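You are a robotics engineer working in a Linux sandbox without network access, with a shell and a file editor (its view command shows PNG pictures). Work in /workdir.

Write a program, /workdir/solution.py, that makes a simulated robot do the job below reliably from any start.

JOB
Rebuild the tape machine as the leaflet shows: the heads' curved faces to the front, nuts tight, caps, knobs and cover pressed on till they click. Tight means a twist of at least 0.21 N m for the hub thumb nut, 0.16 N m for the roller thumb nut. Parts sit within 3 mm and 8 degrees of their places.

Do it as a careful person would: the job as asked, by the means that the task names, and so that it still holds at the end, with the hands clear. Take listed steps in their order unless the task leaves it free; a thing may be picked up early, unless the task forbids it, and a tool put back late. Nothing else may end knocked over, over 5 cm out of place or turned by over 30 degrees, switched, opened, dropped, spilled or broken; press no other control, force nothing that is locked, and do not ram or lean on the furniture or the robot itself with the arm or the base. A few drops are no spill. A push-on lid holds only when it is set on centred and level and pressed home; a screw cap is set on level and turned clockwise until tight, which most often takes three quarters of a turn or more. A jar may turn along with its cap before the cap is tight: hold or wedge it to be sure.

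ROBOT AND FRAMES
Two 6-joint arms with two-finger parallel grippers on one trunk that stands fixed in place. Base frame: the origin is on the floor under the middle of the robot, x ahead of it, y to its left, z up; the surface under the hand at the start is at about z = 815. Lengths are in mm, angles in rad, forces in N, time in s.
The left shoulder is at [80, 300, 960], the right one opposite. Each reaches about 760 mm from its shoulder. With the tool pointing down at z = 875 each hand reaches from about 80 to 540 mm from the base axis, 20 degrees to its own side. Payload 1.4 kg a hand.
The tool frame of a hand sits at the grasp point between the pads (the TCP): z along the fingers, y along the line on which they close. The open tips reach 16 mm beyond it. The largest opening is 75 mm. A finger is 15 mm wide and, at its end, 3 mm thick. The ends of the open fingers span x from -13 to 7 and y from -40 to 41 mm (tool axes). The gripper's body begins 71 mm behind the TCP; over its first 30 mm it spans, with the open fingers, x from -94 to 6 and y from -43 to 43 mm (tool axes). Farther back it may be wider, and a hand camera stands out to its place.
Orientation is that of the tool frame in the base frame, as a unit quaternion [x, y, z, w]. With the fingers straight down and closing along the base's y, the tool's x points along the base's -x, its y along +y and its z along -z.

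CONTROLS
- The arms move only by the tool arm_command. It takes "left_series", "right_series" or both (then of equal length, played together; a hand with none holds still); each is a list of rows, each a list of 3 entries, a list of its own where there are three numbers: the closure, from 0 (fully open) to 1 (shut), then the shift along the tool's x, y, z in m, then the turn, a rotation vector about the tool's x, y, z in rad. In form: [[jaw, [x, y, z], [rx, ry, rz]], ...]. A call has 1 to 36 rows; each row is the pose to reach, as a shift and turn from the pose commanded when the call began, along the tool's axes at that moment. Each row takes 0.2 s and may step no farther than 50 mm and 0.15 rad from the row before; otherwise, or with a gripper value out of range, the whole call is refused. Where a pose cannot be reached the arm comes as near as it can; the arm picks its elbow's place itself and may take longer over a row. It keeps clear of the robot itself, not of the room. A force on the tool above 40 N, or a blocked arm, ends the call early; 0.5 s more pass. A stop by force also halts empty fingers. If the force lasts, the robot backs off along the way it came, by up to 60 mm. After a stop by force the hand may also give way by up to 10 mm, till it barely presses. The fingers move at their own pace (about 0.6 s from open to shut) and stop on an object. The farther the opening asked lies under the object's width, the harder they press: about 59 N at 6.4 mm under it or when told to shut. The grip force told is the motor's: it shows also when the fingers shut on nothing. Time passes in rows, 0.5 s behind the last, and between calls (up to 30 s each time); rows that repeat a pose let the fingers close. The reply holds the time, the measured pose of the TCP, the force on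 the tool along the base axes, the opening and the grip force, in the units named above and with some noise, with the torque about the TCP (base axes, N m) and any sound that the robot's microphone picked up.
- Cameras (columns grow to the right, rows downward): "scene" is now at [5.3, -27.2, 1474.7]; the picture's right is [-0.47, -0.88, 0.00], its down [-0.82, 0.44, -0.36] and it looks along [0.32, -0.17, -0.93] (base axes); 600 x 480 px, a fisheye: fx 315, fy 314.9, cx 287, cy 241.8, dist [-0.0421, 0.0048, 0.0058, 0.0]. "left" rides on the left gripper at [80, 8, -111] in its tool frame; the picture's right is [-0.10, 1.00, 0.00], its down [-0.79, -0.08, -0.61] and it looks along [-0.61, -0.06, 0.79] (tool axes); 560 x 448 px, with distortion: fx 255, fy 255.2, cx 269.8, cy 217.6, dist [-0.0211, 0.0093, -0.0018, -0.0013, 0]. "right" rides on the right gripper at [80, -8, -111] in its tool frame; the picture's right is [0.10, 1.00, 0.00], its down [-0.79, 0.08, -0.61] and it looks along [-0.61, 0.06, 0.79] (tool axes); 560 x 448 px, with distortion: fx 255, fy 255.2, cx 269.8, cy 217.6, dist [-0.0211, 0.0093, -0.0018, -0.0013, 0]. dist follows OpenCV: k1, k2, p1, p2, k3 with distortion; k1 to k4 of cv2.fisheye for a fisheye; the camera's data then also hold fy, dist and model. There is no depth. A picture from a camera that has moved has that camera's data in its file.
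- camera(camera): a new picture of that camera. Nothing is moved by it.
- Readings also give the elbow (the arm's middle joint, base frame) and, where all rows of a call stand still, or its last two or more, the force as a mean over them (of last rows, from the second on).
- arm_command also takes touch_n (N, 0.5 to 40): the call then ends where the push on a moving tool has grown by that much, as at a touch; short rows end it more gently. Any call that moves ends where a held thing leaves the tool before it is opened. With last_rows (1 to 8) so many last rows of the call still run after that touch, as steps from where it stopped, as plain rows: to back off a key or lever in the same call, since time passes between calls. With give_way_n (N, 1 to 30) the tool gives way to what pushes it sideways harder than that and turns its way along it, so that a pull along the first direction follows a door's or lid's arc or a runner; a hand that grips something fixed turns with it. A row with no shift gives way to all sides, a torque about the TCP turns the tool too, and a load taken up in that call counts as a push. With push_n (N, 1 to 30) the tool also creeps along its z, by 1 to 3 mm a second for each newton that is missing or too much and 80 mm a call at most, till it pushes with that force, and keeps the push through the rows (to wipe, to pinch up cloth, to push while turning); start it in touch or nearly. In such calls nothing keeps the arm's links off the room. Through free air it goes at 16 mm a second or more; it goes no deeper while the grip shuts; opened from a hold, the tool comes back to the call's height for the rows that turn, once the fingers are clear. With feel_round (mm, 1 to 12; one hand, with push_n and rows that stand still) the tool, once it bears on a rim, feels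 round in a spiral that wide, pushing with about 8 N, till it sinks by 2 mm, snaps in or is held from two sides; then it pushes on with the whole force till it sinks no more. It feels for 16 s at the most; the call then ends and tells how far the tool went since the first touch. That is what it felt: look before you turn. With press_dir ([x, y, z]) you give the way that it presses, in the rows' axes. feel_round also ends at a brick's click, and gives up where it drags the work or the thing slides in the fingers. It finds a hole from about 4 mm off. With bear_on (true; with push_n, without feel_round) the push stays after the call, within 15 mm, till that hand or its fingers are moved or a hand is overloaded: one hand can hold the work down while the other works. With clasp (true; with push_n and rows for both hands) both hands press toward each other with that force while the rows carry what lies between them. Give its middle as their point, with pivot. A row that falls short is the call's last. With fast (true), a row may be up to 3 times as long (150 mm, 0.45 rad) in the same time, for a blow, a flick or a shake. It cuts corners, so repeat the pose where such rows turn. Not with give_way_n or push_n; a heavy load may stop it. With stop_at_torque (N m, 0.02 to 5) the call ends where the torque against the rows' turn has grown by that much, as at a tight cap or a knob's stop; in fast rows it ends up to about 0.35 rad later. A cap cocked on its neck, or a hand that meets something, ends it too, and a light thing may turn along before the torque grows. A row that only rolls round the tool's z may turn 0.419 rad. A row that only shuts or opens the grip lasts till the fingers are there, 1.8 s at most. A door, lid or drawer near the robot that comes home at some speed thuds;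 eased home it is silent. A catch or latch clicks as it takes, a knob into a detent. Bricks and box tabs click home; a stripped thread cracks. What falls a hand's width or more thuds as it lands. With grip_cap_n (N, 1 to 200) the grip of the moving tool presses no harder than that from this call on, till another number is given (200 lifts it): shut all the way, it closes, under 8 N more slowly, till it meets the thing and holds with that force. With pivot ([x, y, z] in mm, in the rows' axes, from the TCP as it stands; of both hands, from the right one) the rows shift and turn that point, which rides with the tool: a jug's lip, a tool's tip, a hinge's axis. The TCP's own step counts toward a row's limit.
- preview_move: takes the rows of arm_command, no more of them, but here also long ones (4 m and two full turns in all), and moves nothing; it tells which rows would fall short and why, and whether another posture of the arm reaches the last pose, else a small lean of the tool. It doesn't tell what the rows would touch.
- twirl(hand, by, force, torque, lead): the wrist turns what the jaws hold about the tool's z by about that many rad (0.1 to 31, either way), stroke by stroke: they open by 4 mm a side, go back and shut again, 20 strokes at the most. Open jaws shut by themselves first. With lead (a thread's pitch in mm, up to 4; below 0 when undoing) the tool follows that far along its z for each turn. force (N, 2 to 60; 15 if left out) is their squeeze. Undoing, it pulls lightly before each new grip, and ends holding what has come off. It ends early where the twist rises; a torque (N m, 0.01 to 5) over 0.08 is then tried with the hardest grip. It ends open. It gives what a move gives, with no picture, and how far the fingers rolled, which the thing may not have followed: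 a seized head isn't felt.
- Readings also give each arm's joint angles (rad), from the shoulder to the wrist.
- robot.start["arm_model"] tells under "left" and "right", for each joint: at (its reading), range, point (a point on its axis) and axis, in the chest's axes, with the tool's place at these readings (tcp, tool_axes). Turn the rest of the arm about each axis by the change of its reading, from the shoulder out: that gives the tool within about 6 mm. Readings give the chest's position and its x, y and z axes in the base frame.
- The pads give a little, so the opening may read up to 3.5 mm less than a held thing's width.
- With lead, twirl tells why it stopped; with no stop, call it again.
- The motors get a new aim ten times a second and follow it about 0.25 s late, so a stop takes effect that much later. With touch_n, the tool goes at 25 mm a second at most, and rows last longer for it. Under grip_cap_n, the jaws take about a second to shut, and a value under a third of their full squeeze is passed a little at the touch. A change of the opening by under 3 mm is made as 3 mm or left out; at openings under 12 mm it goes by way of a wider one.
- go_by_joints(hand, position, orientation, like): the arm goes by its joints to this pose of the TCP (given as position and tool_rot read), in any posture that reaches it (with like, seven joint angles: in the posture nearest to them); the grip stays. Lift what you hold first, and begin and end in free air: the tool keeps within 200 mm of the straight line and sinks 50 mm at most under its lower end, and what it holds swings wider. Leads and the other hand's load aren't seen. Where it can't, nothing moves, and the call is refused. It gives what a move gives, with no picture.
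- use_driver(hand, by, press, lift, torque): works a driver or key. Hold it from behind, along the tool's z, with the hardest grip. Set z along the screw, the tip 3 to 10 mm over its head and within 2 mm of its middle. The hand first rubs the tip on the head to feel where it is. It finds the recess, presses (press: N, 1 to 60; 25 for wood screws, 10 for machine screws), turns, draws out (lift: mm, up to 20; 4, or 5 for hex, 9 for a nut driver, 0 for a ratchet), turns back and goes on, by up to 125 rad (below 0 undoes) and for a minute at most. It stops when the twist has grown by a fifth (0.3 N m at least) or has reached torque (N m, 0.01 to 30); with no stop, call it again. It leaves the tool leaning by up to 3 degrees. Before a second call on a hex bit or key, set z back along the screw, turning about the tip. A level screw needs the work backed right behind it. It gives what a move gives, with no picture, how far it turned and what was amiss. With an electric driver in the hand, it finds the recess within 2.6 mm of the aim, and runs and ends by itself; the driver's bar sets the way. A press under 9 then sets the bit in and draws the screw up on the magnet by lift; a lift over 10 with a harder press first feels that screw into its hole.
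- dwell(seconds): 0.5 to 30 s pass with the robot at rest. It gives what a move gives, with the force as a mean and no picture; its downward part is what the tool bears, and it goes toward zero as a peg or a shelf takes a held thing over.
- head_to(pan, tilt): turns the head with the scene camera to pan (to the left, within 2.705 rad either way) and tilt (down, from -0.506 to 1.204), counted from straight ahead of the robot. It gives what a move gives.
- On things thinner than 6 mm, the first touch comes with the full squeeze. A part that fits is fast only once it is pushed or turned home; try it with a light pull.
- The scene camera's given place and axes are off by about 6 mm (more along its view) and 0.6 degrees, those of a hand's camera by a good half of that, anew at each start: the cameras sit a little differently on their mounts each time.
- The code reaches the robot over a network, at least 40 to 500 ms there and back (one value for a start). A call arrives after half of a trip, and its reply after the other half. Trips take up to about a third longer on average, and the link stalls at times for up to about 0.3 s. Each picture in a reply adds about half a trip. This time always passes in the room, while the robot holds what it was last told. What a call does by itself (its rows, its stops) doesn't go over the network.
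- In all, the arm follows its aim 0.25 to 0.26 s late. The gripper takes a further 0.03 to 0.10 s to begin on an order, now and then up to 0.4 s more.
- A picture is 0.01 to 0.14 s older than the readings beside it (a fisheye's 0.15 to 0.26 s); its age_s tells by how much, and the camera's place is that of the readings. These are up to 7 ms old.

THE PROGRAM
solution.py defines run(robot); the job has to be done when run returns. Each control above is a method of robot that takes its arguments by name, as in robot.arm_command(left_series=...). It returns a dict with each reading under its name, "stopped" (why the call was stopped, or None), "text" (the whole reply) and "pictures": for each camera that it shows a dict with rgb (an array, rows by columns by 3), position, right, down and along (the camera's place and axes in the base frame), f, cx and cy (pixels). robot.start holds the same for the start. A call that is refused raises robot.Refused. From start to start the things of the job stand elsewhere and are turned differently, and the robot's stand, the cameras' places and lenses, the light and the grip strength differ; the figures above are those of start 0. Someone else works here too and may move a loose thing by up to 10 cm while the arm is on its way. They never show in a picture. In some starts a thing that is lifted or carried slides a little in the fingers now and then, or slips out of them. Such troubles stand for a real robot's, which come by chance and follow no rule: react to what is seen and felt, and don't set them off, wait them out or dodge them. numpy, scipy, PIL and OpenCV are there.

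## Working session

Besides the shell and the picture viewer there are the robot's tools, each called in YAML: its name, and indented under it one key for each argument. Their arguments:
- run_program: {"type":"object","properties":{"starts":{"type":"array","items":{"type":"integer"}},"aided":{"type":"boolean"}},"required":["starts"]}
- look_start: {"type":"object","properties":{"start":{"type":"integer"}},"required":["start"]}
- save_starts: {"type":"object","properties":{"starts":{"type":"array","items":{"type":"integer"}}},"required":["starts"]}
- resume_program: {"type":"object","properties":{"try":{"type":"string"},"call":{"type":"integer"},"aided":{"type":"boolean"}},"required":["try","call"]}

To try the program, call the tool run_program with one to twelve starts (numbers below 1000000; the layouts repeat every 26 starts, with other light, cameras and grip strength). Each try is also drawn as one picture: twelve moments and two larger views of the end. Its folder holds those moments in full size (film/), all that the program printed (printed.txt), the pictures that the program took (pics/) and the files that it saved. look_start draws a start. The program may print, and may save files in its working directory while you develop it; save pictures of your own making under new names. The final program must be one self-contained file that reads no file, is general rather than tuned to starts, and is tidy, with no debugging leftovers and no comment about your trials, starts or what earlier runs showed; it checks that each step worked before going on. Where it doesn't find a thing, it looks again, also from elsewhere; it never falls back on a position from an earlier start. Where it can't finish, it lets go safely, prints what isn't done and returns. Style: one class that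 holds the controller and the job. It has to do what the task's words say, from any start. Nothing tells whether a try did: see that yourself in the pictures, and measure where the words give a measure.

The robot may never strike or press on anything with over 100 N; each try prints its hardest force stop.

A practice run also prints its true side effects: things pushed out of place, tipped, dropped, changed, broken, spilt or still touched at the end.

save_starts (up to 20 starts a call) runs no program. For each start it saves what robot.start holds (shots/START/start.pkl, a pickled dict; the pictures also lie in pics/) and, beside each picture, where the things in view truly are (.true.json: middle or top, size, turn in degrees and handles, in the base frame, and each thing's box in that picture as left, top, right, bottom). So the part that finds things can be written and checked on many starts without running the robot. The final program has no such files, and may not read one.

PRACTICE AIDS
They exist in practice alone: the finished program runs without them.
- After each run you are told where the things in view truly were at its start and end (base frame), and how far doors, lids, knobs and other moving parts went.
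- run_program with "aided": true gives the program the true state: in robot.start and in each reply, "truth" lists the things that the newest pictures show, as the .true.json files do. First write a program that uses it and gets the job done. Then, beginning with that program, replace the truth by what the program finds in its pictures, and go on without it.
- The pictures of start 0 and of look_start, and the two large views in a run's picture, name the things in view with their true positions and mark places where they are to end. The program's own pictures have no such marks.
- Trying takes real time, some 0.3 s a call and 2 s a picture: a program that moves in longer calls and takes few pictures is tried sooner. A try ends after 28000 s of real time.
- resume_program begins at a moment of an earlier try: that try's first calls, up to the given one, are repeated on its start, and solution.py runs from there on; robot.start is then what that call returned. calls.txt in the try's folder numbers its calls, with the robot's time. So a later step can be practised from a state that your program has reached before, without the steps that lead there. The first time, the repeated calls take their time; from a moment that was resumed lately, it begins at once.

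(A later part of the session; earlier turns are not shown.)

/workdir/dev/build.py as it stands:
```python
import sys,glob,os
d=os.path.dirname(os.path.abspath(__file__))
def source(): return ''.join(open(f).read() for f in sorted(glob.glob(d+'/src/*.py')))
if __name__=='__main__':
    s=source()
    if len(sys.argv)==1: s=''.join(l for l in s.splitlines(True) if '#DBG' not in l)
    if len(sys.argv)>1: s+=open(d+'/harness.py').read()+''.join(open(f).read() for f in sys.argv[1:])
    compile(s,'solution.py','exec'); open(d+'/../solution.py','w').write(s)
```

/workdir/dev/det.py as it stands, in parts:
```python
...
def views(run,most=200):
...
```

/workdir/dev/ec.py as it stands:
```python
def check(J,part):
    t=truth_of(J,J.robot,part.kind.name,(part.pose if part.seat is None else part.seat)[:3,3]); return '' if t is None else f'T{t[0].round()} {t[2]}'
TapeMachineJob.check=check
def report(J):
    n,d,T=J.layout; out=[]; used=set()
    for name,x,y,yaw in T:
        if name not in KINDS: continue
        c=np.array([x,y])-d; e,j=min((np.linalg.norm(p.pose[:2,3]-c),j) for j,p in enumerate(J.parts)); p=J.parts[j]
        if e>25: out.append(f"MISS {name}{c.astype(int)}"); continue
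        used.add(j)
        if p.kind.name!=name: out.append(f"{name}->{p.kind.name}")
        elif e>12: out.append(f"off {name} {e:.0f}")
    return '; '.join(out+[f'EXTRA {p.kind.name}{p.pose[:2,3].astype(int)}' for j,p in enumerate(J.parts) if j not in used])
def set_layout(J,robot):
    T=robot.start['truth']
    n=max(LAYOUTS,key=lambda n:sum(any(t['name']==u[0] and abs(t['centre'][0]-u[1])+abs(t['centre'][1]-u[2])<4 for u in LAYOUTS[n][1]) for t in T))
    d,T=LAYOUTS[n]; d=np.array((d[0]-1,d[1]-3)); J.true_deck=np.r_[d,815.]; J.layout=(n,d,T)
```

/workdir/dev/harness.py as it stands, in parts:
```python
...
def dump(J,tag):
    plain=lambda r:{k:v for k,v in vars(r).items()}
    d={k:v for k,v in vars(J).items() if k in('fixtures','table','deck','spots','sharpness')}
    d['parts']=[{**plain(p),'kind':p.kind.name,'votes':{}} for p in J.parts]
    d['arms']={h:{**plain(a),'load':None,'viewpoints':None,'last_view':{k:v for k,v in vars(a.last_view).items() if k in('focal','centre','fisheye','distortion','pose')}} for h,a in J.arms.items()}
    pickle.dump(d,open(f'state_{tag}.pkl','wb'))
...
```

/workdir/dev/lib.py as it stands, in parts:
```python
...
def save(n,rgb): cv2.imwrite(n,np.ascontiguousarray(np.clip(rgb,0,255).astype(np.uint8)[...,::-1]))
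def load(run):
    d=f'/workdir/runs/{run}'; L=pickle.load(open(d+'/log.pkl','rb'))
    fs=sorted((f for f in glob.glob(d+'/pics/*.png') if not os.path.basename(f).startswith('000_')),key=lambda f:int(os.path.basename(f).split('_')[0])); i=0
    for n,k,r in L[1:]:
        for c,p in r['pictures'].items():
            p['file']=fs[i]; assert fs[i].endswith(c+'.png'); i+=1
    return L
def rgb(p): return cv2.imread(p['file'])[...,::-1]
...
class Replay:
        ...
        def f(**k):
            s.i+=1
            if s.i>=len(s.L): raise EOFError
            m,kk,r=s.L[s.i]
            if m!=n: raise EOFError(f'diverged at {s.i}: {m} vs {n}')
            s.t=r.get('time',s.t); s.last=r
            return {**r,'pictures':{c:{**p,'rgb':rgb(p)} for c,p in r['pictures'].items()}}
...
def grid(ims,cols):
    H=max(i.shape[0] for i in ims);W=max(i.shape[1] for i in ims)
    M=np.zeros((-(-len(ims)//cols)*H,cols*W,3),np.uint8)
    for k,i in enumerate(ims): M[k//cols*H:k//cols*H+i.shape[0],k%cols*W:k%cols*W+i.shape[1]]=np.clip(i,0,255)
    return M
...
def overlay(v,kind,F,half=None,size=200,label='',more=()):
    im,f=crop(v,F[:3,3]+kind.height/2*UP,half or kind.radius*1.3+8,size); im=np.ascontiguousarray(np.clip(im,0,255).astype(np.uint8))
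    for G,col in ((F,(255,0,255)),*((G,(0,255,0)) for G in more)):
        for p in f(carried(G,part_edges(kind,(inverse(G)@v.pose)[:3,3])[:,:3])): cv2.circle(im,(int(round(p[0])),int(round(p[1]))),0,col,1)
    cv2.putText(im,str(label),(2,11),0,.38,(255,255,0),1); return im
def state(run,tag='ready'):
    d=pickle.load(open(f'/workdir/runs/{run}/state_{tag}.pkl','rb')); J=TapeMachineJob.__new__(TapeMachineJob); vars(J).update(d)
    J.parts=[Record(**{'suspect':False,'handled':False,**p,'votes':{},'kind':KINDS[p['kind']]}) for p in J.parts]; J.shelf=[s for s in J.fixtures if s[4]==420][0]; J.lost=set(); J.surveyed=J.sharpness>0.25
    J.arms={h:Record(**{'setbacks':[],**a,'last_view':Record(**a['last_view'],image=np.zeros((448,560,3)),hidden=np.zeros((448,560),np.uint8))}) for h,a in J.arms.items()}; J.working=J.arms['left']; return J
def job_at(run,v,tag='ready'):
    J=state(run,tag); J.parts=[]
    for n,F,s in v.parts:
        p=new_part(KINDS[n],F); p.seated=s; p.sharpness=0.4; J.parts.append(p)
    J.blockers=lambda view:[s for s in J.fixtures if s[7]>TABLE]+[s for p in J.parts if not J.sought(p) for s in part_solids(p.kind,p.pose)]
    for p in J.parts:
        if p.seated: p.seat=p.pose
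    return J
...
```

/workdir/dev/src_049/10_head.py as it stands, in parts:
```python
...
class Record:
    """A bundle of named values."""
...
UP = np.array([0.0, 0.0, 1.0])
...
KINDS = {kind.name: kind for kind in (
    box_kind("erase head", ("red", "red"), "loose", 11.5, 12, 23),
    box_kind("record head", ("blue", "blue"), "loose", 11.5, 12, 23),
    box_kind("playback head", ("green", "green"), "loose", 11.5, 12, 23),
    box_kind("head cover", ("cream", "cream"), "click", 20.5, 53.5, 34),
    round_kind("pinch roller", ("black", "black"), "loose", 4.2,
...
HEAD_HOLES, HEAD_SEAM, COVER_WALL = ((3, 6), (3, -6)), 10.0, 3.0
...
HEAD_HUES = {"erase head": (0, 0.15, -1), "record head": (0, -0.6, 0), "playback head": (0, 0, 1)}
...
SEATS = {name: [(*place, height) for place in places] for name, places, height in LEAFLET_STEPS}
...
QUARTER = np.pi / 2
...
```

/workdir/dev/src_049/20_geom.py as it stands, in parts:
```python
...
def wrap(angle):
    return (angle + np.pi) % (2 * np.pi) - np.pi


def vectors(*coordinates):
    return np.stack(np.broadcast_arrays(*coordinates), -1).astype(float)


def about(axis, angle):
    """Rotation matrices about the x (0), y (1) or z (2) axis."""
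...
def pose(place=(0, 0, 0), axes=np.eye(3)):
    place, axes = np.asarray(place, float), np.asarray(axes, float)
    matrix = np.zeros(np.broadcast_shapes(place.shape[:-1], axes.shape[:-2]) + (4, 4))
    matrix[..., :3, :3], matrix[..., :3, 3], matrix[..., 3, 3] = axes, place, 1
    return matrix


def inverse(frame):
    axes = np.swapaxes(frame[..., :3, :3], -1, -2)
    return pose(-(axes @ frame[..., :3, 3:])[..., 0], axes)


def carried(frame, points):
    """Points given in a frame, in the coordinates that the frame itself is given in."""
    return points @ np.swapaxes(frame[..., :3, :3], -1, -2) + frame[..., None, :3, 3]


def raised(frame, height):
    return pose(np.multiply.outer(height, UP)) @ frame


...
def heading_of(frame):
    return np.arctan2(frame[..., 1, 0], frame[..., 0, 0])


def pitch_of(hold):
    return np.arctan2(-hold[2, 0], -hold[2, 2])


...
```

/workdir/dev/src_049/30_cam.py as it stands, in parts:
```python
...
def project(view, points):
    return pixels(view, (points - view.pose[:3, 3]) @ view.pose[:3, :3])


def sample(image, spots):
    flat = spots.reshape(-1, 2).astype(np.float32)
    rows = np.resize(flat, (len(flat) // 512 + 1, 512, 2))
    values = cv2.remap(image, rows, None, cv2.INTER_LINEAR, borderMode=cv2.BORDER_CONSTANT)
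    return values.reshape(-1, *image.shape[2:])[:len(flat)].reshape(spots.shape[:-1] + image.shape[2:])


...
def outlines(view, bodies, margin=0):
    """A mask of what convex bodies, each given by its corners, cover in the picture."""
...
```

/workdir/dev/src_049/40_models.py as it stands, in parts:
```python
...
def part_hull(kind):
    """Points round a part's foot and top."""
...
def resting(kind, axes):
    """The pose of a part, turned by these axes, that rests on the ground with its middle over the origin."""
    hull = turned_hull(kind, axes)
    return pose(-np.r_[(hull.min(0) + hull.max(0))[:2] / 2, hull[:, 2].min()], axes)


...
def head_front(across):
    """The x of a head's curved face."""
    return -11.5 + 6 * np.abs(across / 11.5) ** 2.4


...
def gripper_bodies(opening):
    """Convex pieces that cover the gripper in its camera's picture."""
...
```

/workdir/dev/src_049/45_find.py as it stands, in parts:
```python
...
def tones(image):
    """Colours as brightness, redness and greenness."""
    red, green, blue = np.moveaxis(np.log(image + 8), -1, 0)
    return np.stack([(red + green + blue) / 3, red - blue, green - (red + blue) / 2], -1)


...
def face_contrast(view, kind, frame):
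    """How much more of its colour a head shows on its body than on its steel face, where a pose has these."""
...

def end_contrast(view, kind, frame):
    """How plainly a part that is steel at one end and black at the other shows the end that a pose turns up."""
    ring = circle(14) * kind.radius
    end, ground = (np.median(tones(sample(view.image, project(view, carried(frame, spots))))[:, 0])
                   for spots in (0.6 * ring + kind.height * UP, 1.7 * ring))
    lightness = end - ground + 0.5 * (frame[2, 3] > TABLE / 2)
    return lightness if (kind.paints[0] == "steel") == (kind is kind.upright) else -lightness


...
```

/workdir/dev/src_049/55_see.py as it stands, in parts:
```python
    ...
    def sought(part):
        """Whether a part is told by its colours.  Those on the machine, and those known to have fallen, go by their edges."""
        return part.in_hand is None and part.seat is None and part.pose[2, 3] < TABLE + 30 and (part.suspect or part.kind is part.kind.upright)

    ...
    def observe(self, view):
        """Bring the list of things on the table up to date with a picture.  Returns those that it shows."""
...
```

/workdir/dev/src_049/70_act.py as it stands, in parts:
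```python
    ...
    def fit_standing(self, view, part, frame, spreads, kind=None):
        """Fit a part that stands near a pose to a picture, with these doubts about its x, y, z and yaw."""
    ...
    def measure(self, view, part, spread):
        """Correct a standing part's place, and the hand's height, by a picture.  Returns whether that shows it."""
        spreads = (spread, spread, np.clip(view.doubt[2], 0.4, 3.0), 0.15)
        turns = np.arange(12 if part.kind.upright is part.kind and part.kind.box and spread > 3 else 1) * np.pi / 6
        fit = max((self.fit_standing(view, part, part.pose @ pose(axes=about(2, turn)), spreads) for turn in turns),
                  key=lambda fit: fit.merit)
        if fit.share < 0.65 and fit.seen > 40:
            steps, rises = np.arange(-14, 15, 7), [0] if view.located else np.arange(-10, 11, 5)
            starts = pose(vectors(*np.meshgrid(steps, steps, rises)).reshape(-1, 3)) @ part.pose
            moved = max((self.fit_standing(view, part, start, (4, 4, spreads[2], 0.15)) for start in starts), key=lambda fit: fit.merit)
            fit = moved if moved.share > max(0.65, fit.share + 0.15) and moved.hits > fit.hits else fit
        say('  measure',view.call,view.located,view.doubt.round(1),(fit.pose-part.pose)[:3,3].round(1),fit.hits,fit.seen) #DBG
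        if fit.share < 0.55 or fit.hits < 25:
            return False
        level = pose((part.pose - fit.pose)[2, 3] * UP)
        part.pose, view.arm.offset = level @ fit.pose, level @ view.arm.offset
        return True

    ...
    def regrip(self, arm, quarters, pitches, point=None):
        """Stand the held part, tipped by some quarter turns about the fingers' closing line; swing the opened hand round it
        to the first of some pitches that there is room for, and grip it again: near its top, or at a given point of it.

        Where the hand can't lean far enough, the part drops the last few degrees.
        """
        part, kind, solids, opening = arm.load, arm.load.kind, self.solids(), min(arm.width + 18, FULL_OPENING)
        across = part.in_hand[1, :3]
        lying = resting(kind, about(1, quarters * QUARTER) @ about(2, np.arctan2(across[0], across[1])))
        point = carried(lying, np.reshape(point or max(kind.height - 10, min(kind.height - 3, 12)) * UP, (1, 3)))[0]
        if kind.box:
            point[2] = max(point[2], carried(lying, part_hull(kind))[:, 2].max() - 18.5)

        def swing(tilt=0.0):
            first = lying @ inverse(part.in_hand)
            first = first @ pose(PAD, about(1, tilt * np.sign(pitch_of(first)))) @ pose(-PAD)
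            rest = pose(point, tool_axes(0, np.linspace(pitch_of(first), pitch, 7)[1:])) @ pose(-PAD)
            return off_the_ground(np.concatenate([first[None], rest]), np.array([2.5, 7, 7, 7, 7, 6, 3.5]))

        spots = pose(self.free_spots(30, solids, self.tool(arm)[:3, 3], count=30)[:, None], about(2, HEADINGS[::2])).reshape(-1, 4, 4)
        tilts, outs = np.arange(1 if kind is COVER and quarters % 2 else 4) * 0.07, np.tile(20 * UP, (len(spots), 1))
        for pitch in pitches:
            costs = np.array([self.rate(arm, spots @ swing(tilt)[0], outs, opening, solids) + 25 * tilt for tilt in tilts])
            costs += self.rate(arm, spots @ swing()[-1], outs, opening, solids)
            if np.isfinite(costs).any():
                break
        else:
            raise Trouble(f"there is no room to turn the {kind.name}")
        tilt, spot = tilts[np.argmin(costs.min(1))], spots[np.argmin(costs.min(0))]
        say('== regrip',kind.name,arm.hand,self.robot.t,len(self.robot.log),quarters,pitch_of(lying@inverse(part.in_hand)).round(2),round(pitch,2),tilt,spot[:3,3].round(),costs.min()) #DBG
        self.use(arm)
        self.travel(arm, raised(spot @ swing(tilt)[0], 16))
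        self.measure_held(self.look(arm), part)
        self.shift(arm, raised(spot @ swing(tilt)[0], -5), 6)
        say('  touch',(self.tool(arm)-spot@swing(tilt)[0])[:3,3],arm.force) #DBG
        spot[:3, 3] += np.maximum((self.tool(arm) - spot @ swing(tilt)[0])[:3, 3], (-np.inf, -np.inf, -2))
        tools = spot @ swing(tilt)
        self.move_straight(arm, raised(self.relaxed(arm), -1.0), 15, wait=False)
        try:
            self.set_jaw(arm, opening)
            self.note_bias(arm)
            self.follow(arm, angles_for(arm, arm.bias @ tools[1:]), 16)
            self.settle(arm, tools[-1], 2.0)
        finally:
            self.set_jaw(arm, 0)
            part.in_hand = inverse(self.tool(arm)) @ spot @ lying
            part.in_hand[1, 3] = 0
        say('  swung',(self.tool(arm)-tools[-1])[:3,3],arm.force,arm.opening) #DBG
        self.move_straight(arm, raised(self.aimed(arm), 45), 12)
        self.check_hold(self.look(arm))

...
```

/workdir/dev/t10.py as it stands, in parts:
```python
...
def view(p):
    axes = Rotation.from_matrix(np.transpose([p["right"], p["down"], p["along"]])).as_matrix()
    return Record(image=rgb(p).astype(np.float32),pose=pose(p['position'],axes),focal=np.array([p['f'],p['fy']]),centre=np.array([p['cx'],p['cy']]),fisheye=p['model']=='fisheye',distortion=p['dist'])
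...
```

```bash
cd /workdir/dev; export OMP_NUM_THREADS=1; cat > t134.py <<'E'
from lib import *
import sys
H=pickle.load(open(f'heads{sys.argv[1]}.pkl','rb')); res=[]
for w in H:
    v=Record(**w); v.image=cv2.imread(v.file)[...,::-1].astype(np.float32); v.arm=None
    v.hidden=outlines(v,[carried(v.tool,b) for b in gripper_bodies(v.opening)],3)
    J=job_at(v.run,v); part=[p for p in J.parts if p.kind.name==v.name and not p.seated]
    if not part: continue
    part=part[0]; prior=part.pose
    if J.sought(part): J.observe(v)
    if part not in J.parts or part.kind.name!=v.name: continue
    spreads=(4,4,np.clip(v.doubt[2],0.4,3.0),0.15); row=dict(run=v.run,call=v.call,name=v.name,prior=wrap(heading_of(prior)-v.true_yaw),colour=wrap(heading_of(part.pose)-v.true_yaw))
    for off in (0,3):
        fits=[J.fit_standing(v,part,part.pose@pose((off,0,0),about(2,t))@pose((-off,0,0)),spreads) for t in np.arange(12)*np.pi/6]
        row[off]=[(wrap(heading_of(f.pose)-v.true_yaw),f.hits,f.seen,face_contrast(v,part.kind,f.pose),f.merit,f.pose) for f in fits]
    res.append(row)
pickle.dump(res,open(f'headres{sys.argv[1]}.pkl','wb'))
E
time (python3 t134.py 0 & python3 t134.py 1; wait) 2>&1 | tail -5
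cat > t135.py <<'E'
from lib import *
R=sum((pickle.load(open(f'headres{i}.pkl','rb')) for i in (0,1)),[])
print(len(R),'prior wrong',sum(abs(r['prior'])>0.4 for r in R),'colour wrong',sum(abs(r['colour'])>0.4 for r in R))
for off in (0,3):
    bad=[r for r in R if abs(max(r[off],key=lambda f:f[4])[0])>0.4]; print(off,len(bad))
    for r in bad:
        b=max(r[off],key=lambda f:f[4]); g=max([f for f in r[off] if abs(f[0])<0.4] or [b],key=lambda f:f[4])
        print('  ',r['run'],r['call'],r['name'][:4],np.round(b[:5],2),np.round(g[:5],2))
E
python3 t135.py
```

```text
303 prior wrong 57 colour wrong 63
0 51
   036_start217 279 play [  3.14  75.   121.     0.6   27.89] [  0.39  72.   123.    -0.04  10.8 ]
   036_start236 273 reco [ -3.12  74.   107.     0.26  28.68] [  0.3   38.   122.     0.11   4.87]
   037_start240 130 play [  3.12  83.   123.     0.47  33.6 ] [  0.13  71.   121.     0.49  25.  ]
   037_start259 120 reco [ -3.12  74.   121.     0.28  26.23] [ -0.17  78.   143.     0.5   25.53]
   039_start311 128 reco [  3.13  96.   119.     0.29  45.79] [  3.13  96.   119.     0.29  45.79]
   043_start315 54 reco [ -3.13  72.   121.     0.38  25.71] [ -0.19  61.   123.    -0.03   8.12]
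   043_start315 56 reco [ -3.11  66.   121.     0.34  21.6 ] [ -0.13  50.   121.    -0.09   4.38]
   044_start313 145 reco [ -3.13  95.   125.     0.26  40.2 ] [ -3.13  95.   125.     0.26  40.2 ]
   044_start313 149 reco [  3.13  73.   103.     0.3   31.04] [ -0.28  53.   119.     0.24  12.81]
   044_start313 153 reco [ -3.13  69.   104.     0.32  27.47] [ -0.34  49.   102.     0.09   9.11]
   044_start317 139 eras [ -3.12 100.   127.     0.84  47.24] [  0.04  42.   107.     0.09   6.51]
   044_start317 183 play [ -3.13  86.   127.     0.36  34.94] [  0.3   63.   125.     0.36  19.05]
   050_start1018 46 reco [ -3.13  92.   111.     0.24  41.43] [  0.39  52.   125.    -0.03   5.84]
   050_start1018 52 reco [  3.14  84.   105.     0.28  38.67] [  0.34  40.   110.    -0.02   4.01]
   050_start1023 333 play [ -3.14  72.   123.     0.58  25.29] [  0.29  58.   141.     0.17  11.16]
   050_start1023 337 play [  3.12  66.   123.     0.58  21.25] [  0.29  59.   141.    -0.01   7.14]
   036_start212 45 reco [ -3.14  85.   105.     0.25  37.86] [ -0.    52.   105.    -0.02   7.23]
   036_start212 51 reco [  3.14  96.   105.     0.24  47.78] [ -0.02  54.   105.     0.     8.35]
   036_start218 126 play [  3.14  76.   105.     0.52  33.01] [  0.19  48.   125.     0.36  11.06]
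   036_start218 129 play [ -3.04  68.   105.     0.47  26.42] [ -0.08  74.   127.     0.58  25.87]
   036_start225 88 reco [  3.14 100.   129.     0.27  43.92] [ -0.3   48.   127.     0.16   8.43]
   037_start158 104 reco [  3.12  77.   117.     0.31  30.41] [  0.31  48.   118.     0.06   6.96]
   037_start158 124 play [  3.13  96.   127.     0.56  43.54] [  0.3   67.   141.     0.02  10.07]
   037_start158 129 play [-3.09 49.   63.    0.4  22.87] [-0.07 37.   58.    0.39 14.16]
   037_start243 182 play [ -3.13  83.   123.     0.59  33.6 ] [  0.29  63.   141.     0.02   8.95]
   037_start243 186 play [  3.13  84.   123.     0.56  34.42] [  0.25  63.   121.    -0.04   8.68]
   037_start245 106 play [  3.13  80.   145.     0.46  26.48] [  0.33  57.   125.     0.16  11.99]
   037_start245 108 play [ -3.07  67.   105.     0.54  25.65] [ -0.13  64.   127.     0.51  19.35]
   037_start253 194 reco [ -3.08  71.   105.     0.31  28.81] [ -0.31  56.   127.     0.18  11.84]
   042_start318 101 eras [ 3.13 58.   91.    0.64 22.18] [-0.02 34.   95.    0.02  3.95]
   042_start318 103 eras [ -3.14  68.   105.     0.88  26.42] [ -0.07  72.   125.     0.74  24.88]
   043_start313 187 play [  3.12 100.   143.     0.54  41.96] [  0.39  54.   141.    -0.05   5.08]
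   043_start313 189 play [  3.11  80.   123.     0.53  31.22] [  0.3   51.   127.     0.08   7.79]
   043_start313 202 play [ -3.11  71.   107.     0.36  28.27] [ -0.35  44.   105.     0.1    7.45]
   043_start313 204 play [ -3.02  57.   105.     0.5   18.57] [ -0.16  58.   111.     0.36  18.18]
   049_start1007 168 play [ -3.1   99.   141.     0.43  41.71] [ -0.35  51.   123.     0.     6.4 ]
   050_start1013 126 reco [ -3.14 103.   129.     0.29  48.48] [ -0.27  63.   127.     0.21  15.86]
   050_start1015 131 play [ -3.13  76.   121.     0.58  28.64] [  0.34  57.   141.     0.11   9.47]
   050_start1015 133 play [  2.98  75.   143.     0.44  23.6 ] [  0.34  54.   145.    -0.03   5.46]
   050_start1017 60 reco [  3.12  73.   123.     0.36  26.  ] [ -0.18  77.   145.     0.28  23.8 ]
   050_start1017 63 reco [ -3.11  73.   121.     0.41  26.42] [ -0.39  72.   123.    -0.02  11.7 ]
   050_start1017 65 reco [ -3.12  75.   123.     0.36  27.44] [ -0.4   61.   121.    -0.06   7.3 ]
   050_start1017 101 play [ -3.13  79.   121.     0.61  30.95] [  0.32  55.   143.     0.18  10.21]
   050_start1021 63 play [ -3.11  79.   123.     0.49  30.44] [ -0.38  56.   141.    -0.04   5.72]
   050_start1025 128 eras [  2.97  79.   141.     0.58  26.56] [  0.33  62.   141.    -0.13   4.76]
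   050_start1025 131 eras [ 1.67 28.   50.    0.36  9.41] [ 0.01 16.   33.   -0.63  1.16]
   050_start1025 159 eras [-3.11 34.   47.    0.69 14.76] [ 0.08 20.   36.    0.01  3.46]
   050_start1025 168 eras [ 1.58 31.   56.    0.41 10.3 ] [ 0.01 25.   64.    0.31  5.86]
   050_start1025 173 eras [ -3.13  69.   123.     0.74  23.22] [  0.37  59.   121.    -0.12   5.18]
   050_start1025 205 play [  3.13  77.   106.     0.55  33.56] [  0.15  65.   125.     0.34  20.28]
   050_start1025 208 play [ -3.01  53.   105.     0.42  16.05] [ -0.31  69.   127.     0.12  15.88]
3 17
   037_start235 143 play [  3.11 104.   141.     0.57  46.03] [  0.01  95.   121.     0.58  44.75]
   039_start311 148 play [  3.13  95.   110.     0.4   49.23] [ -0.02  79.   104.     0.39  36.01]
   042_start317 181 play [-3.13 81.   91.    0.32 43.26] [ 0.   47.   55.    0.33 24.1 ]
   044_start313 145 reco [ -3.13  95.   125.     0.26  40.19] [  0.    81.   105.     0.56  37.49]
   044_start317 139 eras [ -3.12 100.   127.     0.84  47.24] [  0.02  90.   111.     0.74  43.78]
   044_start317 141 eras [ -3.13 101.   127.     0.86  48.19] [  0.04  90.   111.     0.76  43.78]
   050_start1014 36 eras [  3.13 104.   141.     0.5   46.03] [  0.01  94.   121.     0.52  43.81]
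   050_start1016 141 play [ -3.12 104.   117.     0.42  55.47] [  0.03  95.   105.     0.43  51.57]
   036_start216 34 eras [ -3.13  97.   111.     0.67  50.86] [ -0.01  93.   105.     0.59  49.42]
   039_start309 135 reco [  3.12  97.   127.     0.3   44.45] [ -0.01  84.   107.     0.61  39.57]
   043_start313 187 play [  3.12 101.   143.     0.54  42.8 ] [  0.    92.   121.     0.57  41.97]
   043_start313 202 play [ -3.11  70.   105.     0.36  28.  ] [ -0.35  44.   105.     0.1    7.45]
   044_start315 65 play [  3.14  92.   145.     0.62  35.02] [ -0.01  84.   123.     0.65  34.42]
   049_start1001 60 play [  3.14 100.   111.     0.34  54.05] [  0.    93.   103.     0.38  50.38]
   049_start1005 101 reco [  3.11 101.   129.     0.3   47.45] [ -0.02  91.   107.     0.56  46.44]
   049_start1007 152 reco [ -3.12 104.   129.     0.35  50.31] [  0.02  88.   107.     0.65  43.42]
   050_start1025 131 eras [ 1.67 20.   37.    0.36  6.49] [-0.02 17.   39.   -0.08  1.64]
real	3m57.496s
user	7m27.596s
sys	0m1.184s
```

```bash
cd /workdir/dev; export OMP_NUM_THREADS=1; cat > t136.py <<'E'
from lib import *
R=sum((pickle.load(open(f'headres{i}.pkl','rb')) for i in (0,1)),[])
H={(w['run'],w['call']):w for i in (0,1) for w in pickle.load(open(f'heads{i}.pkl','rb'))}
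bad=[r for r in R if abs(max(r[3],key=lambda f:f[4])[0])>0.4]; ims=[]
for r in bad[:15]:
    v=Record(**H[r['run'],r['call']]); v.image=cv2.imread(v.file)[...,::-1].astype(np.float32); kind=KINDS[r['name']]
    b=max(r[3],key=lambda f:f[4]); g=max([f for f in r[3] if abs(f[0])<0.4] or [b],key=lambda f:f[4])
    ims.append(overlay(v,kind,g[5],size=300,label=f"{r['run']} {b[1]}/{b[2]} g {g[1]}/{g[2]}",more=[b[5]]))
save('m.png',grid(ims,5))
E
python3 t136.py; grep -n "def part_edges" -B42 -A50 src/40_models.py | sed -n 1,130p
```

```text
108-    """Each way in which a part may stand or lie, with each of some headings."""
109-    return [(shape, axes) for shape in (kind, *FALLEN[kind]) for axes in about(2, np.arange(12 if shape.box else 1) * np.pi / 6)]
110-
111-
112-def swollen(frame, kind, share):
113-    """A part's pose, with its size changed about its middle: outlines never show a size quite truly."""
114-    share = np.asarray(share)[..., None]
115-    return frame @ pose(-share * UP * kind.height / 2, (1 + share[..., None]) * np.eye(3))
116-
117-
118-def new_part(kind, frame, suspect=False):
119-    """A thing that has been seen.  Its votes tell how well each kind has fitted it; a suspect may have fallen over."""
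120-    return Record(kind=kind, pose=frame, in_hand=None, seat=None, seated=False, handy=False, moves=0, failures=0,
121-                  misses=0, votes={}, sharpness=0.0, suspect=suspect, handled=False, passed_over=False)
122-
123-
124-def apart(first, second):
125-    """Under 1 where two sightings lie so near that they must be of one thing."""
126-    small, large = sorted((first, second), key=lambda thing: thing.kind.radius)
127-    outside = distances(small.pose[:3, 3] + 7 * UP, part_solids(large.kind, large.pose))
128-    return min(np.linalg.norm((small.pose - large.pose)[:3, 3]) / 26, 0.5 + outside / 12)
129-
130-
131-def head_front(across):
132-    """The x of a head's curved face."""
133-    return -11.5 + 6 * np.abs(across / 11.5) ** 2.4
134-
135-
136-def prism_edges(corners, creases, height, eye, step):
137-    """The edges of an upright prism, its corners given clockwise, that are seen from a place."""
138-    edges, following = [], np.roll(corners, -1, 0)
139-    outward = unit(np.cross(UP, following - corners))
140-    facing = ((eye - corners) * outward).sum(1) > 0
141-    for first, last, normal, crease, seen, seen_before in zip(corners, following, outward, creases, facing, np.roll(facing, 1)):
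142-        count = max(1, round(np.linalg.norm(last - first) / step))
143-        edges += [straight_edge(first + z * UP, last + z * UP, count, normal)
144-                  for z, end_seen in ((height, eye[2] > height), (0, eye[2] < 0)) if seen or end_seen]
145-        if seen != seen_before or (seen and crease):
146-            edges.append(straight_edge(first, first + height * UP, round(height / step), unit(first)))
147-    return edges
148-
149-
150:def part_edges(kind, eye):
151-    """The edges of a part that are seen from a place in its frame."""
152-    if kind is not kind.upright:
153-        edges = part_edges(kind.upright, carried(inverse(kind.attitude), eye[None])[0])
154-        edges[:, :9] = edges[:, :9] @ np.kron(np.eye(3), kind.attitude[:3, :3].T)
155-        edges[:, :3] += kind.attitude[:3, 3]
156-        return edges
157-    if not kind.box:
158-        return turned_edges(kind.profile, eye)
159-    corners = vectors([1, 1, -1, -1], [1, -1, -1, 1], 0) * (*kind.box, 0)
160-    if kind is COVER:
161-        mouth = corners - np.sign(corners) * COVER_WALL
162-        return np.vstack(prism_edges(corners, [True] * 4, kind.height, eye, 4)
163-                         + [straight_edge(a, b, int(np.linalg.norm(a - b) / 4), -a - b) for a, b in zip(mouth, np.roll(mouth, 1, 0)) if eye[2] < 0])
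164-    across, ring = np.linspace(-12, 12, 9), circle(12)
165-    corners = np.vstack([corners[:2], vectors(np.minimum(head_front(across), -5.5), across, 0)])
166-    edges = prism_edges(corners, np.abs(corners[:, 1]) == 12, kind.height, eye, 2)
167-    edges += [straight_edge((-5.5, -11, z), (-5.5, 11, z), 11, (-1, 0, 0)) for z in (0, kind.height) if (eye[2] - z) * (z - 1) > 0]
168-    for first, last in zip(corners[[-1, 0, 1]] + HEAD_SEAM * UP, corners[:3] + HEAD_SEAM * UP):
169-        if unit(eye - first) @ unit(np.cross(UP, last - first)) > 0.55:
170-            edges.append(straight_edge(first, last, 16, UP, (0.33, 0.33, 0.33), 1))
171-    return np.vstack(edges + [edge_samples(2.6 * ring + (*hole, 0), np.cross(ring, UP), ring) for hole in HEAD_HOLES if unit(eye)[2] < -0.3])
172-
173-
174-def turned_edges(profile, eye):
175-    """The outline and the creases of a turned part that are seen from a place."""
176-    radii, heights, creases = profile.T
177-    normals, edges = unit(np.c_[np.diff(heights), -np.diff(radii)]), []
178-    for i in range(1, len(profile) - 1):
179-        ring = circle(int(radii[i] * 2.2) + 10)
180-        below, above = ((ring @ eye - radii[i]) * out + (eye[2] - heights[i]) * up > 0 for out, up in normals[i - 1:i + 1])
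181-        ring = ring[(below != above) | (below & (creases[i] > 0))]
182-        edges.append(edge_samples(ring * radii[i] + heights[i] * UP, np.cross(ring, UP), ring))
183-        for sense in (1, -1) if radii[i] == radii[i + 1] and heights[i + 1] > heights[i] + 2 else ():
184-            out = about(2, sense * np.arccos(min(1, radii[i] / np.hypot(*eye[:2])))) @ unit(eye * (1, 1, 0))
185-            edges.append(straight_edge(out * radii[i] + heights[i] * UP, out * radii[i] + heights[i + 1] * UP,
186-                                       int((heights[i + 1] - heights[i]) / 2), out))
187-    edges, outer = np.vstack(edges), slice(2, np.argmax(heights) + 1)
188-    rays = edges[:, None, :3] + unit(eye - edges[:, :3])[:, None] * np.arange(1.0, 50)[:, None]
189-    girth = np.interp(rays[..., 2], (heights + 1e-6 * np.arange(len(heights)))[outer], radii[outer], 0, 0)
190-    return edges[(np.hypot(rays[..., 0], rays[..., 1]) > girth - 0.15).all(1)]
191-
192-
193-# ----------------------------------------------------------------------------------------------------------- gripper
194-
195-FINGER = np.array([  # along the tool's z: the x of the finger's sloping edge, and its thickness
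196-    (12.2, -8.65, 2.5), (5.2, -15.1, 3.74), (-1.8, -20.4, 5.0), (-11.8, -26.55, 6.74), (-21.8, -33.1, 10.8), (-41.8, -58, 19.2),
197-    (-52, -95, 27), (-60, -95, 32), (-75, -95, 32)])
198-FINGER_FLAT = 6.65
199-FINGER_TIP = 15.2
200-
```

View /workdir/dev/m.png

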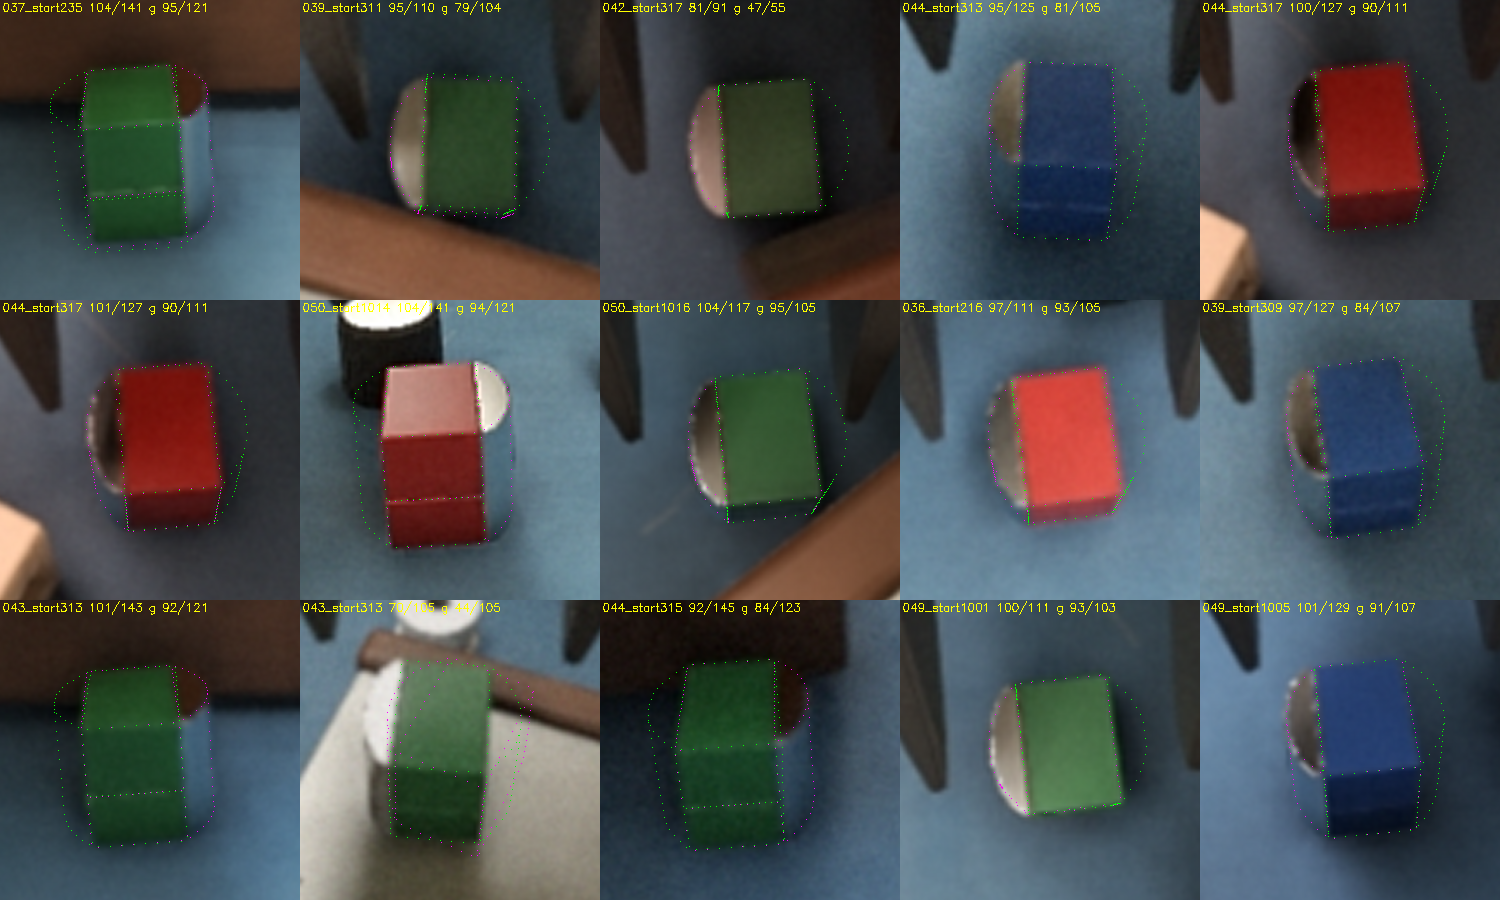

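```bash
cd /workdir/dev; export OMP_NUM_THREADS=1; cat > t137.py <<'E'
from lib import *
R=sum((pickle.load(open(f'headres{i}.pkl','rb')) for i in (0,1)),[])
H={(w['run'],w['call']):w for i in (0,1) for w in pickle.load(open(f'heads{i}.pkl','rb'))}
def rim(view,frame,d=1.8):
    across=np.linspace(-7,7,7)
    inner,outer=(tones(sample(view.image,project(view,carried(frame,vectors(head_front(across)+s,across,23))))) for s in (d,-d))
    return (inner-outer).mean(0)
rows=[]
for r in R:
    v=Record(**H[r['run'],r['call']]); v.image=cv2.imread(v.file)[...,::-1].astype(np.float32)
    r['rim']=[rim(v,f[5]) for f in r[3]]
    g=[(f,c) for f,c in zip(r[3],r['rim']) if abs(f[0])<0.15]; b=[(f,c) for f,c in zip(r[3],r['rim']) if abs(f[0])>3.0]
    if g and b: rows.append((max(g,key=lambda x:x[0][4])[1],max(b,key=lambda x:x[0][4])[1]))
rows=np.array(rows)
for w in ((1,1,1),(0.3,1,1),(0,1,1),(0.5,1,0)):
    n=np.linalg.norm(rows*w,axis=-1); print(w,len(n),np.percentile(n[:,0],[0,2,5,25,50]).round(2),np.percentile(n[:,1],[50,75,95,98,100]).round(2),(n[:,0]<n[:,1]).sum())
    for base,cap in ((0.3,0.3),(0.5,0.3),(0.5,0.5),(0.3,0.5),(1,0.4)):
        bad=[(r['run'],r['call']) for r in R if abs(max(zip(r[3],r['rim']),key=lambda x:x[0][4]*(base+min(np.linalg.norm(x[1]*w),cap)))[0][0])>0.4]
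        print('   ',base,cap,len(bad),bad[:5])
pickle.dump(R,open('headall.pkl','wb'))
E
python3 t137.py
```

```text
(1, 1, 1) 299 [0.06 0.25 0.35 0.63 0.76] [0.07 0.13 0.27 0.43 1.37] 3
    0.3 0.3 6 [('039_start311', 148), ('042_start317', 181), ('050_start1014', 36), ('043_start313', 202), ('049_start1001', 60)]
    0.5 0.3 6 [('039_start311', 148), ('042_start317', 181), ('050_start1014', 36), ('043_start313', 202), ('049_start1001', 60)]
    0.5 0.5 4 [('042_start317', 181), ('050_start1014', 36), ('043_start313', 202), ('050_start1025', 131)]
    0.3 0.5 4 [('042_start317', 181), ('050_start1014', 36), ('043_start313', 202), ('050_start1025', 131)]
    1 0.4 5 [('039_start311', 148), ('042_start317', 181), ('050_start1014', 36), ('043_start313', 202), ('050_start1025', 131)]
(0.3, 1, 1) 299 [0.04 0.18 0.25 0.47 0.6 ] [0.03 0.05 0.13 0.2  1.37] 3
    0.3 0.3 3 [('042_start317', 181), ('043_start313', 202), ('050_start1025', 131)]
    0.5 0.3 3 [('042_start317', 181), ('043_start313', 202), ('050_start1025', 131)]
    0.5 0.5 4 [('037_start235', 155), ('042_start317', 181), ('043_start313', 202), ('050_start1025', 131)]
    0.3 0.5 3 [('037_start235', 155), ('043_start313', 202), ('050_start1025', 131)]
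    1 0.4 4 [('039_start311', 148), ('042_start317', 181), ('043_start313', 202), ('050_start1025', 131)]
(0, 1, 1) 299 [0.02 0.04 0.1  0.45 0.59] [0.02 0.03 0.12 0.2  1.37] 5
    0.3 0.3 4 [('037_start235', 155), ('043_start313', 202), ('049_start1001', 74), ('050_start1025', 131)]
    0.5 0.3 4 [('037_start235', 155), ('042_start317', 181), ('043_start313', 202), ('050_start1025', 131)]
    0.5 0.5 4 [('037_start235', 155), ('043_start313', 202), ('049_start1001', 74), ('050_start1025', 131)]
    0.3 0.5 4 [('037_start235', 155), ('043_start313', 202), ('049_start1001', 74), ('050_start1025', 131)]
    1 0.4 4 [('037_start235', 155), ('042_start317', 181), ('043_start313', 202), ('050_start1025', 131)]
(0.5, 1, 0) 299 [0.05 0.22 0.29 0.52 0.64] [0.04 0.07 0.15 0.21 1.31] 3
    0.3 0.3 4 [('042_start317', 181), ('050_start1014', 36), ('043_start313', 202), ('050_start1025', 131)]
    0.5 0.3 5 [('039_start311', 148), ('042_start317', 181), ('050_start1014', 36), ('043_start313', 202), ('050_start1025', 131)]
    0.5 0.5 3 [('042_start317', 181), ('043_start313', 202), ('050_start1025', 131)]
    0.3 0.5 2 [('043_start313', 202), ('050_start1025', 131)]
    1 0.4 4 [('039_start311', 148), ('042_start317', 181), ('043_start313', 202), ('050_start1025', 131)]
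```

```bash
cd /workdir/dev; export OMP_NUM_THREADS=1; cat > t138.py <<'E'
from lib import *
import re,sys
def rim(view,frame,d=1.8):
    across=np.linspace(-7,7,7)
    inner,outer=(tones(sample(view.image,project(view,carried(frame,vectors(head_front(across)+s,across,23))))) for s in (d,-d))
    return np.linalg.norm((inner-outer).mean(0)*(0.3,1,1))
out=[]
for d in sorted(glob.glob('/workdir/runs/0[345]*/views.pkl'))[int(sys.argv[1])::2]:
    run=d.split('/')[-2]
    if run<'036': continue
    calls=[];name=None
    for l in open(f'/workdir/runs/{run}/out.txt'):
        m=re.match(r'== (erase head|record head|playback head)  ',l)
        if l.startswith('=='): name=m and m.group(1)
        m=re.match(r'  height (\d+)',l)
        if m and name: calls.append((int(m.group(1)),name,l))
    if not calls: continue
    try: L=load(run); W=pickle.load(open(d,'rb')); state(run)
    except Exception as e: continue
    for i,name,l in calls:
        if i not in W: continue
        v=Record(**W[i]); p,=L[i][2]['pictures'].values(); v.image=rgb(p).astype(np.float32); v.arm=None
        if not hasattr(v,'parts'): continue
        v.hidden=outlines(v,[carried(v.tool,b) for b in gripper_bodies(v.opening)],3)
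        J=job_at(run,v); seat=pose(SEATS[name][0]); part=min([p for p in J.parts if p.kind.name==name],key=lambda p:np.linalg.norm((p.pose-seat)[:3,3]))
        fits=[max((J.fit_standing(v,part,raised(seat,h)@pose((3,0,0),about(2,t))@pose((-3,0,0)),(0.5,0.5,2,0.03)) for h in (0,3,6,9)),key=lambda f:f.merit) for t in (0,np.pi)]
        out.append((run,i,name,[(f.hits,f.seen,f.merit,rim(v,f.pose),face_contrast(v,part.kind,f.pose)) for f in fits],l))
pickle.dump(out,open(f'homes{sys.argv[1]}.pkl','wb'))
E
time (python3 t138.py 0 & python3 t138.py 1; wait) 2>&1 | tail -5
python3 - <<'E'
import pickle,numpy as np
R=sum((pickle.load(open(f'/workdir/dev/homes{i}.pkl','rb')) for i in (0,1)),[])
ratio=lambda r,k:(r[3][1][2]*(0.3+min(r[3][1][3],.3)*k))/(1e-9+r[3][0][2]*(0.3+min(r[3][0][3],.3)*k))
print(len(R))
for k in (0,1): print(np.percentile([ratio(r,k) for r in R],[0,25,50,75,90,95,98,100]).round(2))
for r in sorted(R,key=lambda r:-ratio(r,1))[:12]: print(r[:3],np.round(r[3],2).tolist(),round(ratio(r,1),2),r[4][-22:].strip())
E
```

```text
186
[0.31 0.58 0.67 0.81 0.95 1.16 1.41 1.58]
[0.21 0.37 0.67 0.9  1.36 1.76 2.24 2.72]
('036_start288', 119, 'record head') [[64.0, 79.0, 20.27, 0.04, 0.09], [60.0, 70.0, 30.86, 0.96, 0.7]] 2.72 ] 63 79 T[2. 0. 0.] 0
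('049_start1003', 56, 'record head') [[67.0, 82.0, 29.94, 0.02, 0.25], [70.0, 79.0, 37.22, 0.93, 0.89]] 2.35 107 T[ 2. -1.  0.] 0
('036_start236', 289, 'record head') [[78.0, 102.0, 26.12, 0.07, 0.14], [77.0, 97.0, 36.67, 0.74, 0.74]] 2.27 102 T[ 1. -1.  0.] 0
('050_start1021', 59, 'record head') [[79.0, 102.0, 35.03, 0.02, 0.27], [83.0, 97.0, 42.61, 0.96, 0.93]] 2.26 79 102 T[1. 0. 0.] 0
('049_start334', 64, 'record head') [[70.0, 98.0, 21.24, 0.13, 0.12], [67.0, 80.0, 33.67, 0.89, 0.8]] 2.23 72 104 T[1. 0. 0.] 0
('039_start301', 56, 'record head') [[67.0, 79.0, 22.87, 0.1, 0.1], [61.0, 68.0, 32.83, 1.01, 0.74]] 2.16 ] 66 79 T[1. 0. 0.] 0
('036_start262', 134, 'record head') [[104.0, 121.0, 27.68, 0.15, 0.01], [79.0, 92.0, 40.7, 0.5, 0.64]] 1.96 104 121 T[1. 0. 0.] 0
('050_start1023', 331, 'record head') [[61.0, 74.0, 20.69, 0.05, 0.11], [55.0, 78.0, 23.27, 0.75, 0.68]] 1.91 ] 61 74 T[2. 0. 0.] 0
('037_start255', 95, 'record head') [[107.0, 121.0, 50.07, 0.01, 0.23], [97.0, 115.0, 49.09, 0.98, 0.89]] 1.89 107 121 T[1. 0. 0.] 0
('050_start1023', 317, 'erase head') [[90.0, 121.0, 40.17, 0.05, 0.49], [91.0, 121.0, 41.06, 0.97, 0.64]] 1.77 88 121 T[1. 0. 0.] 0
('036_start215', 65, 'record head') [[83.0, 95.0, 38.99, 0.05, 0.24], [72.0, 81.0, 38.4, 0.44, 0.84]] 1.71 ] 83 95 T[1. 0. 0.] 0
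('050_start1016', 134, 'record head') [[91.0, 102.0, 36.16, 0.16, 0.15], [84.0, 96.0, 44.1, 1.04, 0.88]] 1.59 94 106 T[1. 0. 0.] 0
real	0m10.741s
user	0m20.220s
sys	0m0.457s
```

```bash
cd /workdir/dev; export OMP_NUM_THREADS=1; python3 - <<'E'
import re
def sub(f,a,b):
    s=open(f).read(); assert s.count(a)==1,(f,a,s.count(a)); open(f,'w').write(s.replace(a,b))
sub('src/45_find.py','''def end_contrast(view, kind, frame):''','''def rim_contrast(view, frame):
    """How plainly a standing head's steel top ends where a pose has its curved rim."""
    across = np.linspace(-7, 7, 7)
    inner, outer = (tones(sample(view.image, project(view, carried(frame, vectors(head_front(across) + step, across, 23)))))
                    for step in (1.8, -1.8))
    return np.linalg.norm((inner - outer).mean(0) * (0.3, 1, 1))


def end_contrast(view, kind, frame):''')
sub('src/70_act.py','''        """Correct a standing part's place, and the hand's height, by a picture.  Returns whether that shows it."""
        spreads = (spread, spread, np.clip(view.doubt[2], 0.4, 3.0), 0.15)
        turns = np.arange(12 if part.kind.upright is part.kind and part.kind.box and spread > 3 else 1) * np.pi / 6
        fit = max((self.fit_standing(view, part, part.pose @ pose(axes=about(2, turn)), spreads) for turn in turns),
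                  key=lambda fit: fit.merit)
''','''        """Correct a standing part's place, and the hand's height, by a picture.  Returns whether that shows it.

        A head's coloured body looks the same both ways round, so it is turned about that, and its rim decides.
        """
        spreads, head = (spread, spread, np.clip(view.doubt[2], 0.4, 3.0), 0.15), part.kind.name in HEAD_HUES
        turns = np.arange(12 if part.kind.upright is part.kind and part.kind.box and spread > 3 else 1) * np.pi / 6
        middle = head * np.array([HEAD_HOLES[0][0], 0, 0])
        fit = max((self.fit_standing(view, part, start, spreads) for start in part.pose @ pose(middle, about(2, turns)) @ pose(-middle)),
                  key=lambda fit: fit.merit * (0.3 + head * min(rim_contrast(view, fit.pose), 0.3)))
''')
sub('src/70_act.py','''        across = part.in_hand[1, :3]
        lying = resting(kind, about(1, quarters * QUARTER) @ about(2, np.arctan2(across[0], across[1])))
        point = carried(lying, np.reshape(point or max(kind.height - 10, min(kind.height - 3, 12)) * UP, (1, 3)))[0]
        if kind.box:
            point[2] = max(point[2], carried(lying, part_hull(kind))[:, 2].max() - 18.5)

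        def swing(tilt=0.0):
            first = lying @ inverse(part.in_hand)
''','''
        def lying():
            return resting(kind, about(1, quarters * QUARTER) @ about(2, np.arctan2(*part.in_hand[1, :2])))

        point = carried(lying(), np.reshape(point or max(kind.height - 10, min(kind.height - 3, 12)) * UP, (1, 3)))[0]
        if kind.box:
            point[2] = max(point[2], carried(lying(), part_hull(kind))[:, 2].max() - 18.5)

        def swing(tilt=0.0):
            first = lying() @ inverse(part.in_hand)
''')
sub('src/70_act.py','pitch_of(lying@inverse(part.in_hand))','pitch_of(lying()@inverse(part.in_hand))')
sub('src/70_act.py','@ spot @ lying\n','@ spot @ lying()\n')
E
grep -n "def resting" -A12 src/40_models.py; grep -n "lying" src/*.py | cut -c1-150; cat e8.py | head -40
```

```text
86:def resting(kind, axes):
87-    """The pose of a part, turned by these axes, that rests on the ground with its middle over the origin."""
88-    hull = turned_hull(kind, axes)
89-    return pose(-np.r_[(hull.min(0) + hull.max(0))[:2] / 2, hull[:, 2].min()], axes)
90-
91-
92-def fallen_kinds(kind):
93-    """The ways in which a part may lie after a fall, each as a kind of its own.  One with a flange lies aslant."""
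94-    rolls, slant = [1] if kind is COVER else range(4 if kind.box else 1), 0.23 * (kind.name == "hub adaptor")
95-    turns = [about(1, QUARTER + slant) @ about(2, roll * QUARTER) for roll in rolls] + [about(1, np.pi)] * (kind.name not in SAME_BOTH_WAYS)
96-    for axes in turns:
97-        deep, wide, height = np.ptp(turned_hull(kind, axes), axis=0) / (2, 2, 1)
98-        box = (deep, wide) if kind.box or axes[2, 2] > -0.5 else None
src/10_head.py:143:RAKE_PITCHES = (-0.62, -1.05, -1.45)   # of the fingers against the lying cover; it is picked up with the first
src/70_act.py:198:        def lying():
src/70_act.py:201:        point = carried(lying(), np.reshape(point or max(kind.height - 10, min(kind.height - 3, 12)) * UP, (1, 3)))[0]
src/70_act.py:203:            point[2] = max(point[2], carried(lying(), part_hull(kind))[:, 2].max() - 18.5)
src/70_act.py:206:            first = lying() @ inverse(part.in_hand)
src/70_act.py:221:        say('== regrip',kind.name,arm.hand,self.robot.t,len(self.robot.log),quarters,pitch_of(lying()@inverse(part.in_hand)).round(2
src/70_act.py:237:            part.in_hand = inverse(self.tool(arm)) @ spot @ lying()
src/75_rake.py:71:        """What it costs a hand to take the cover, lying at each of some poses, by the one end and by the other."""
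def experiment(robot):
    global print,LIMIT
    real=print; print=lambda *a:None; LIMIT=2600
    J=TapeMachineJob(robot); set_layout(J,robot); J.get_ready(); J.clear_awkward_parts(); dump(J,'ready'); say('READY',robot.t,J.layout[0],report(J)); bad=[]
    for name,places,height in LEAFLET_STEPS:
        if any(places==b or name=='head cover' and abs(b[0][0]+43)<1 for b in bad): continue
        try: J.do_step(name,places,height)
        except Exception as e:
            say('FAILED',name,e if isinstance(e,Trouble) else traceback.format_exc()); real('FAILED',name,str(e)[:60]); bad.append(places)
            with suppress(Exception): J.recover(None)
    for a in J.arms.values(): J.park(a)
    J.look_with_head(np.arctan2(*J.deck[1::-1,3]),1.0); say('END',robot.t)
```

```bash
cd /workdir/dev; export OMP_NUM_THREADS=1; cat > t139.py <<'E'
from lib import *
import sys
H=pickle.load(open(f'heads{sys.argv[1]}.pkl','rb')); n=0
for w in H:
    v=Record(**w); v.image=cv2.imread(v.file)[...,::-1].astype(np.float32); v.arm=None
    v.hidden=outlines(v,[carried(v.tool,b) for b in gripper_bodies(v.opening)],3)
    J=job_at(v.run,v); part=[p for p in J.parts if p.kind.name==v.name and not p.seated]
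    if not part: continue
    part=part[0]
    if J.sought(part): J.observe(v)
    if part not in J.parts or part.kind.name!=v.name: continue
    v.arm=J.arms[v.hand]; ok=J.measure(v,part,4.0); n+=1
    e=wrap(heading_of(part.pose)-v.true_yaw)
    if not ok or abs(e)>0.15: print(v.run,v.call,v.name,ok,round(float(e),2))
print(n)
E
time (python3 t139.py 0 & python3 t139.py 1; wait) 2>&1 | tail -25
```

```text
042_start317 181 playback head True -3.13
144
043_start313 202 playback head True -3.11
050_start1025 131 erase head True -3.13
050_start1025 159 erase head False -3.14
159
real	3m18.826s
user	6m14.977s
sys	0m1.064s
```

```bash
cd /workdir/dev; export OMP_NUM_THREADS=1; python3 build.py aid.py ec.py e8.py && cp -r src src_051 && python3 -m py_compile ../solution.py && wc -l ../solution.py
```

```text
2799 ../solution.py
```

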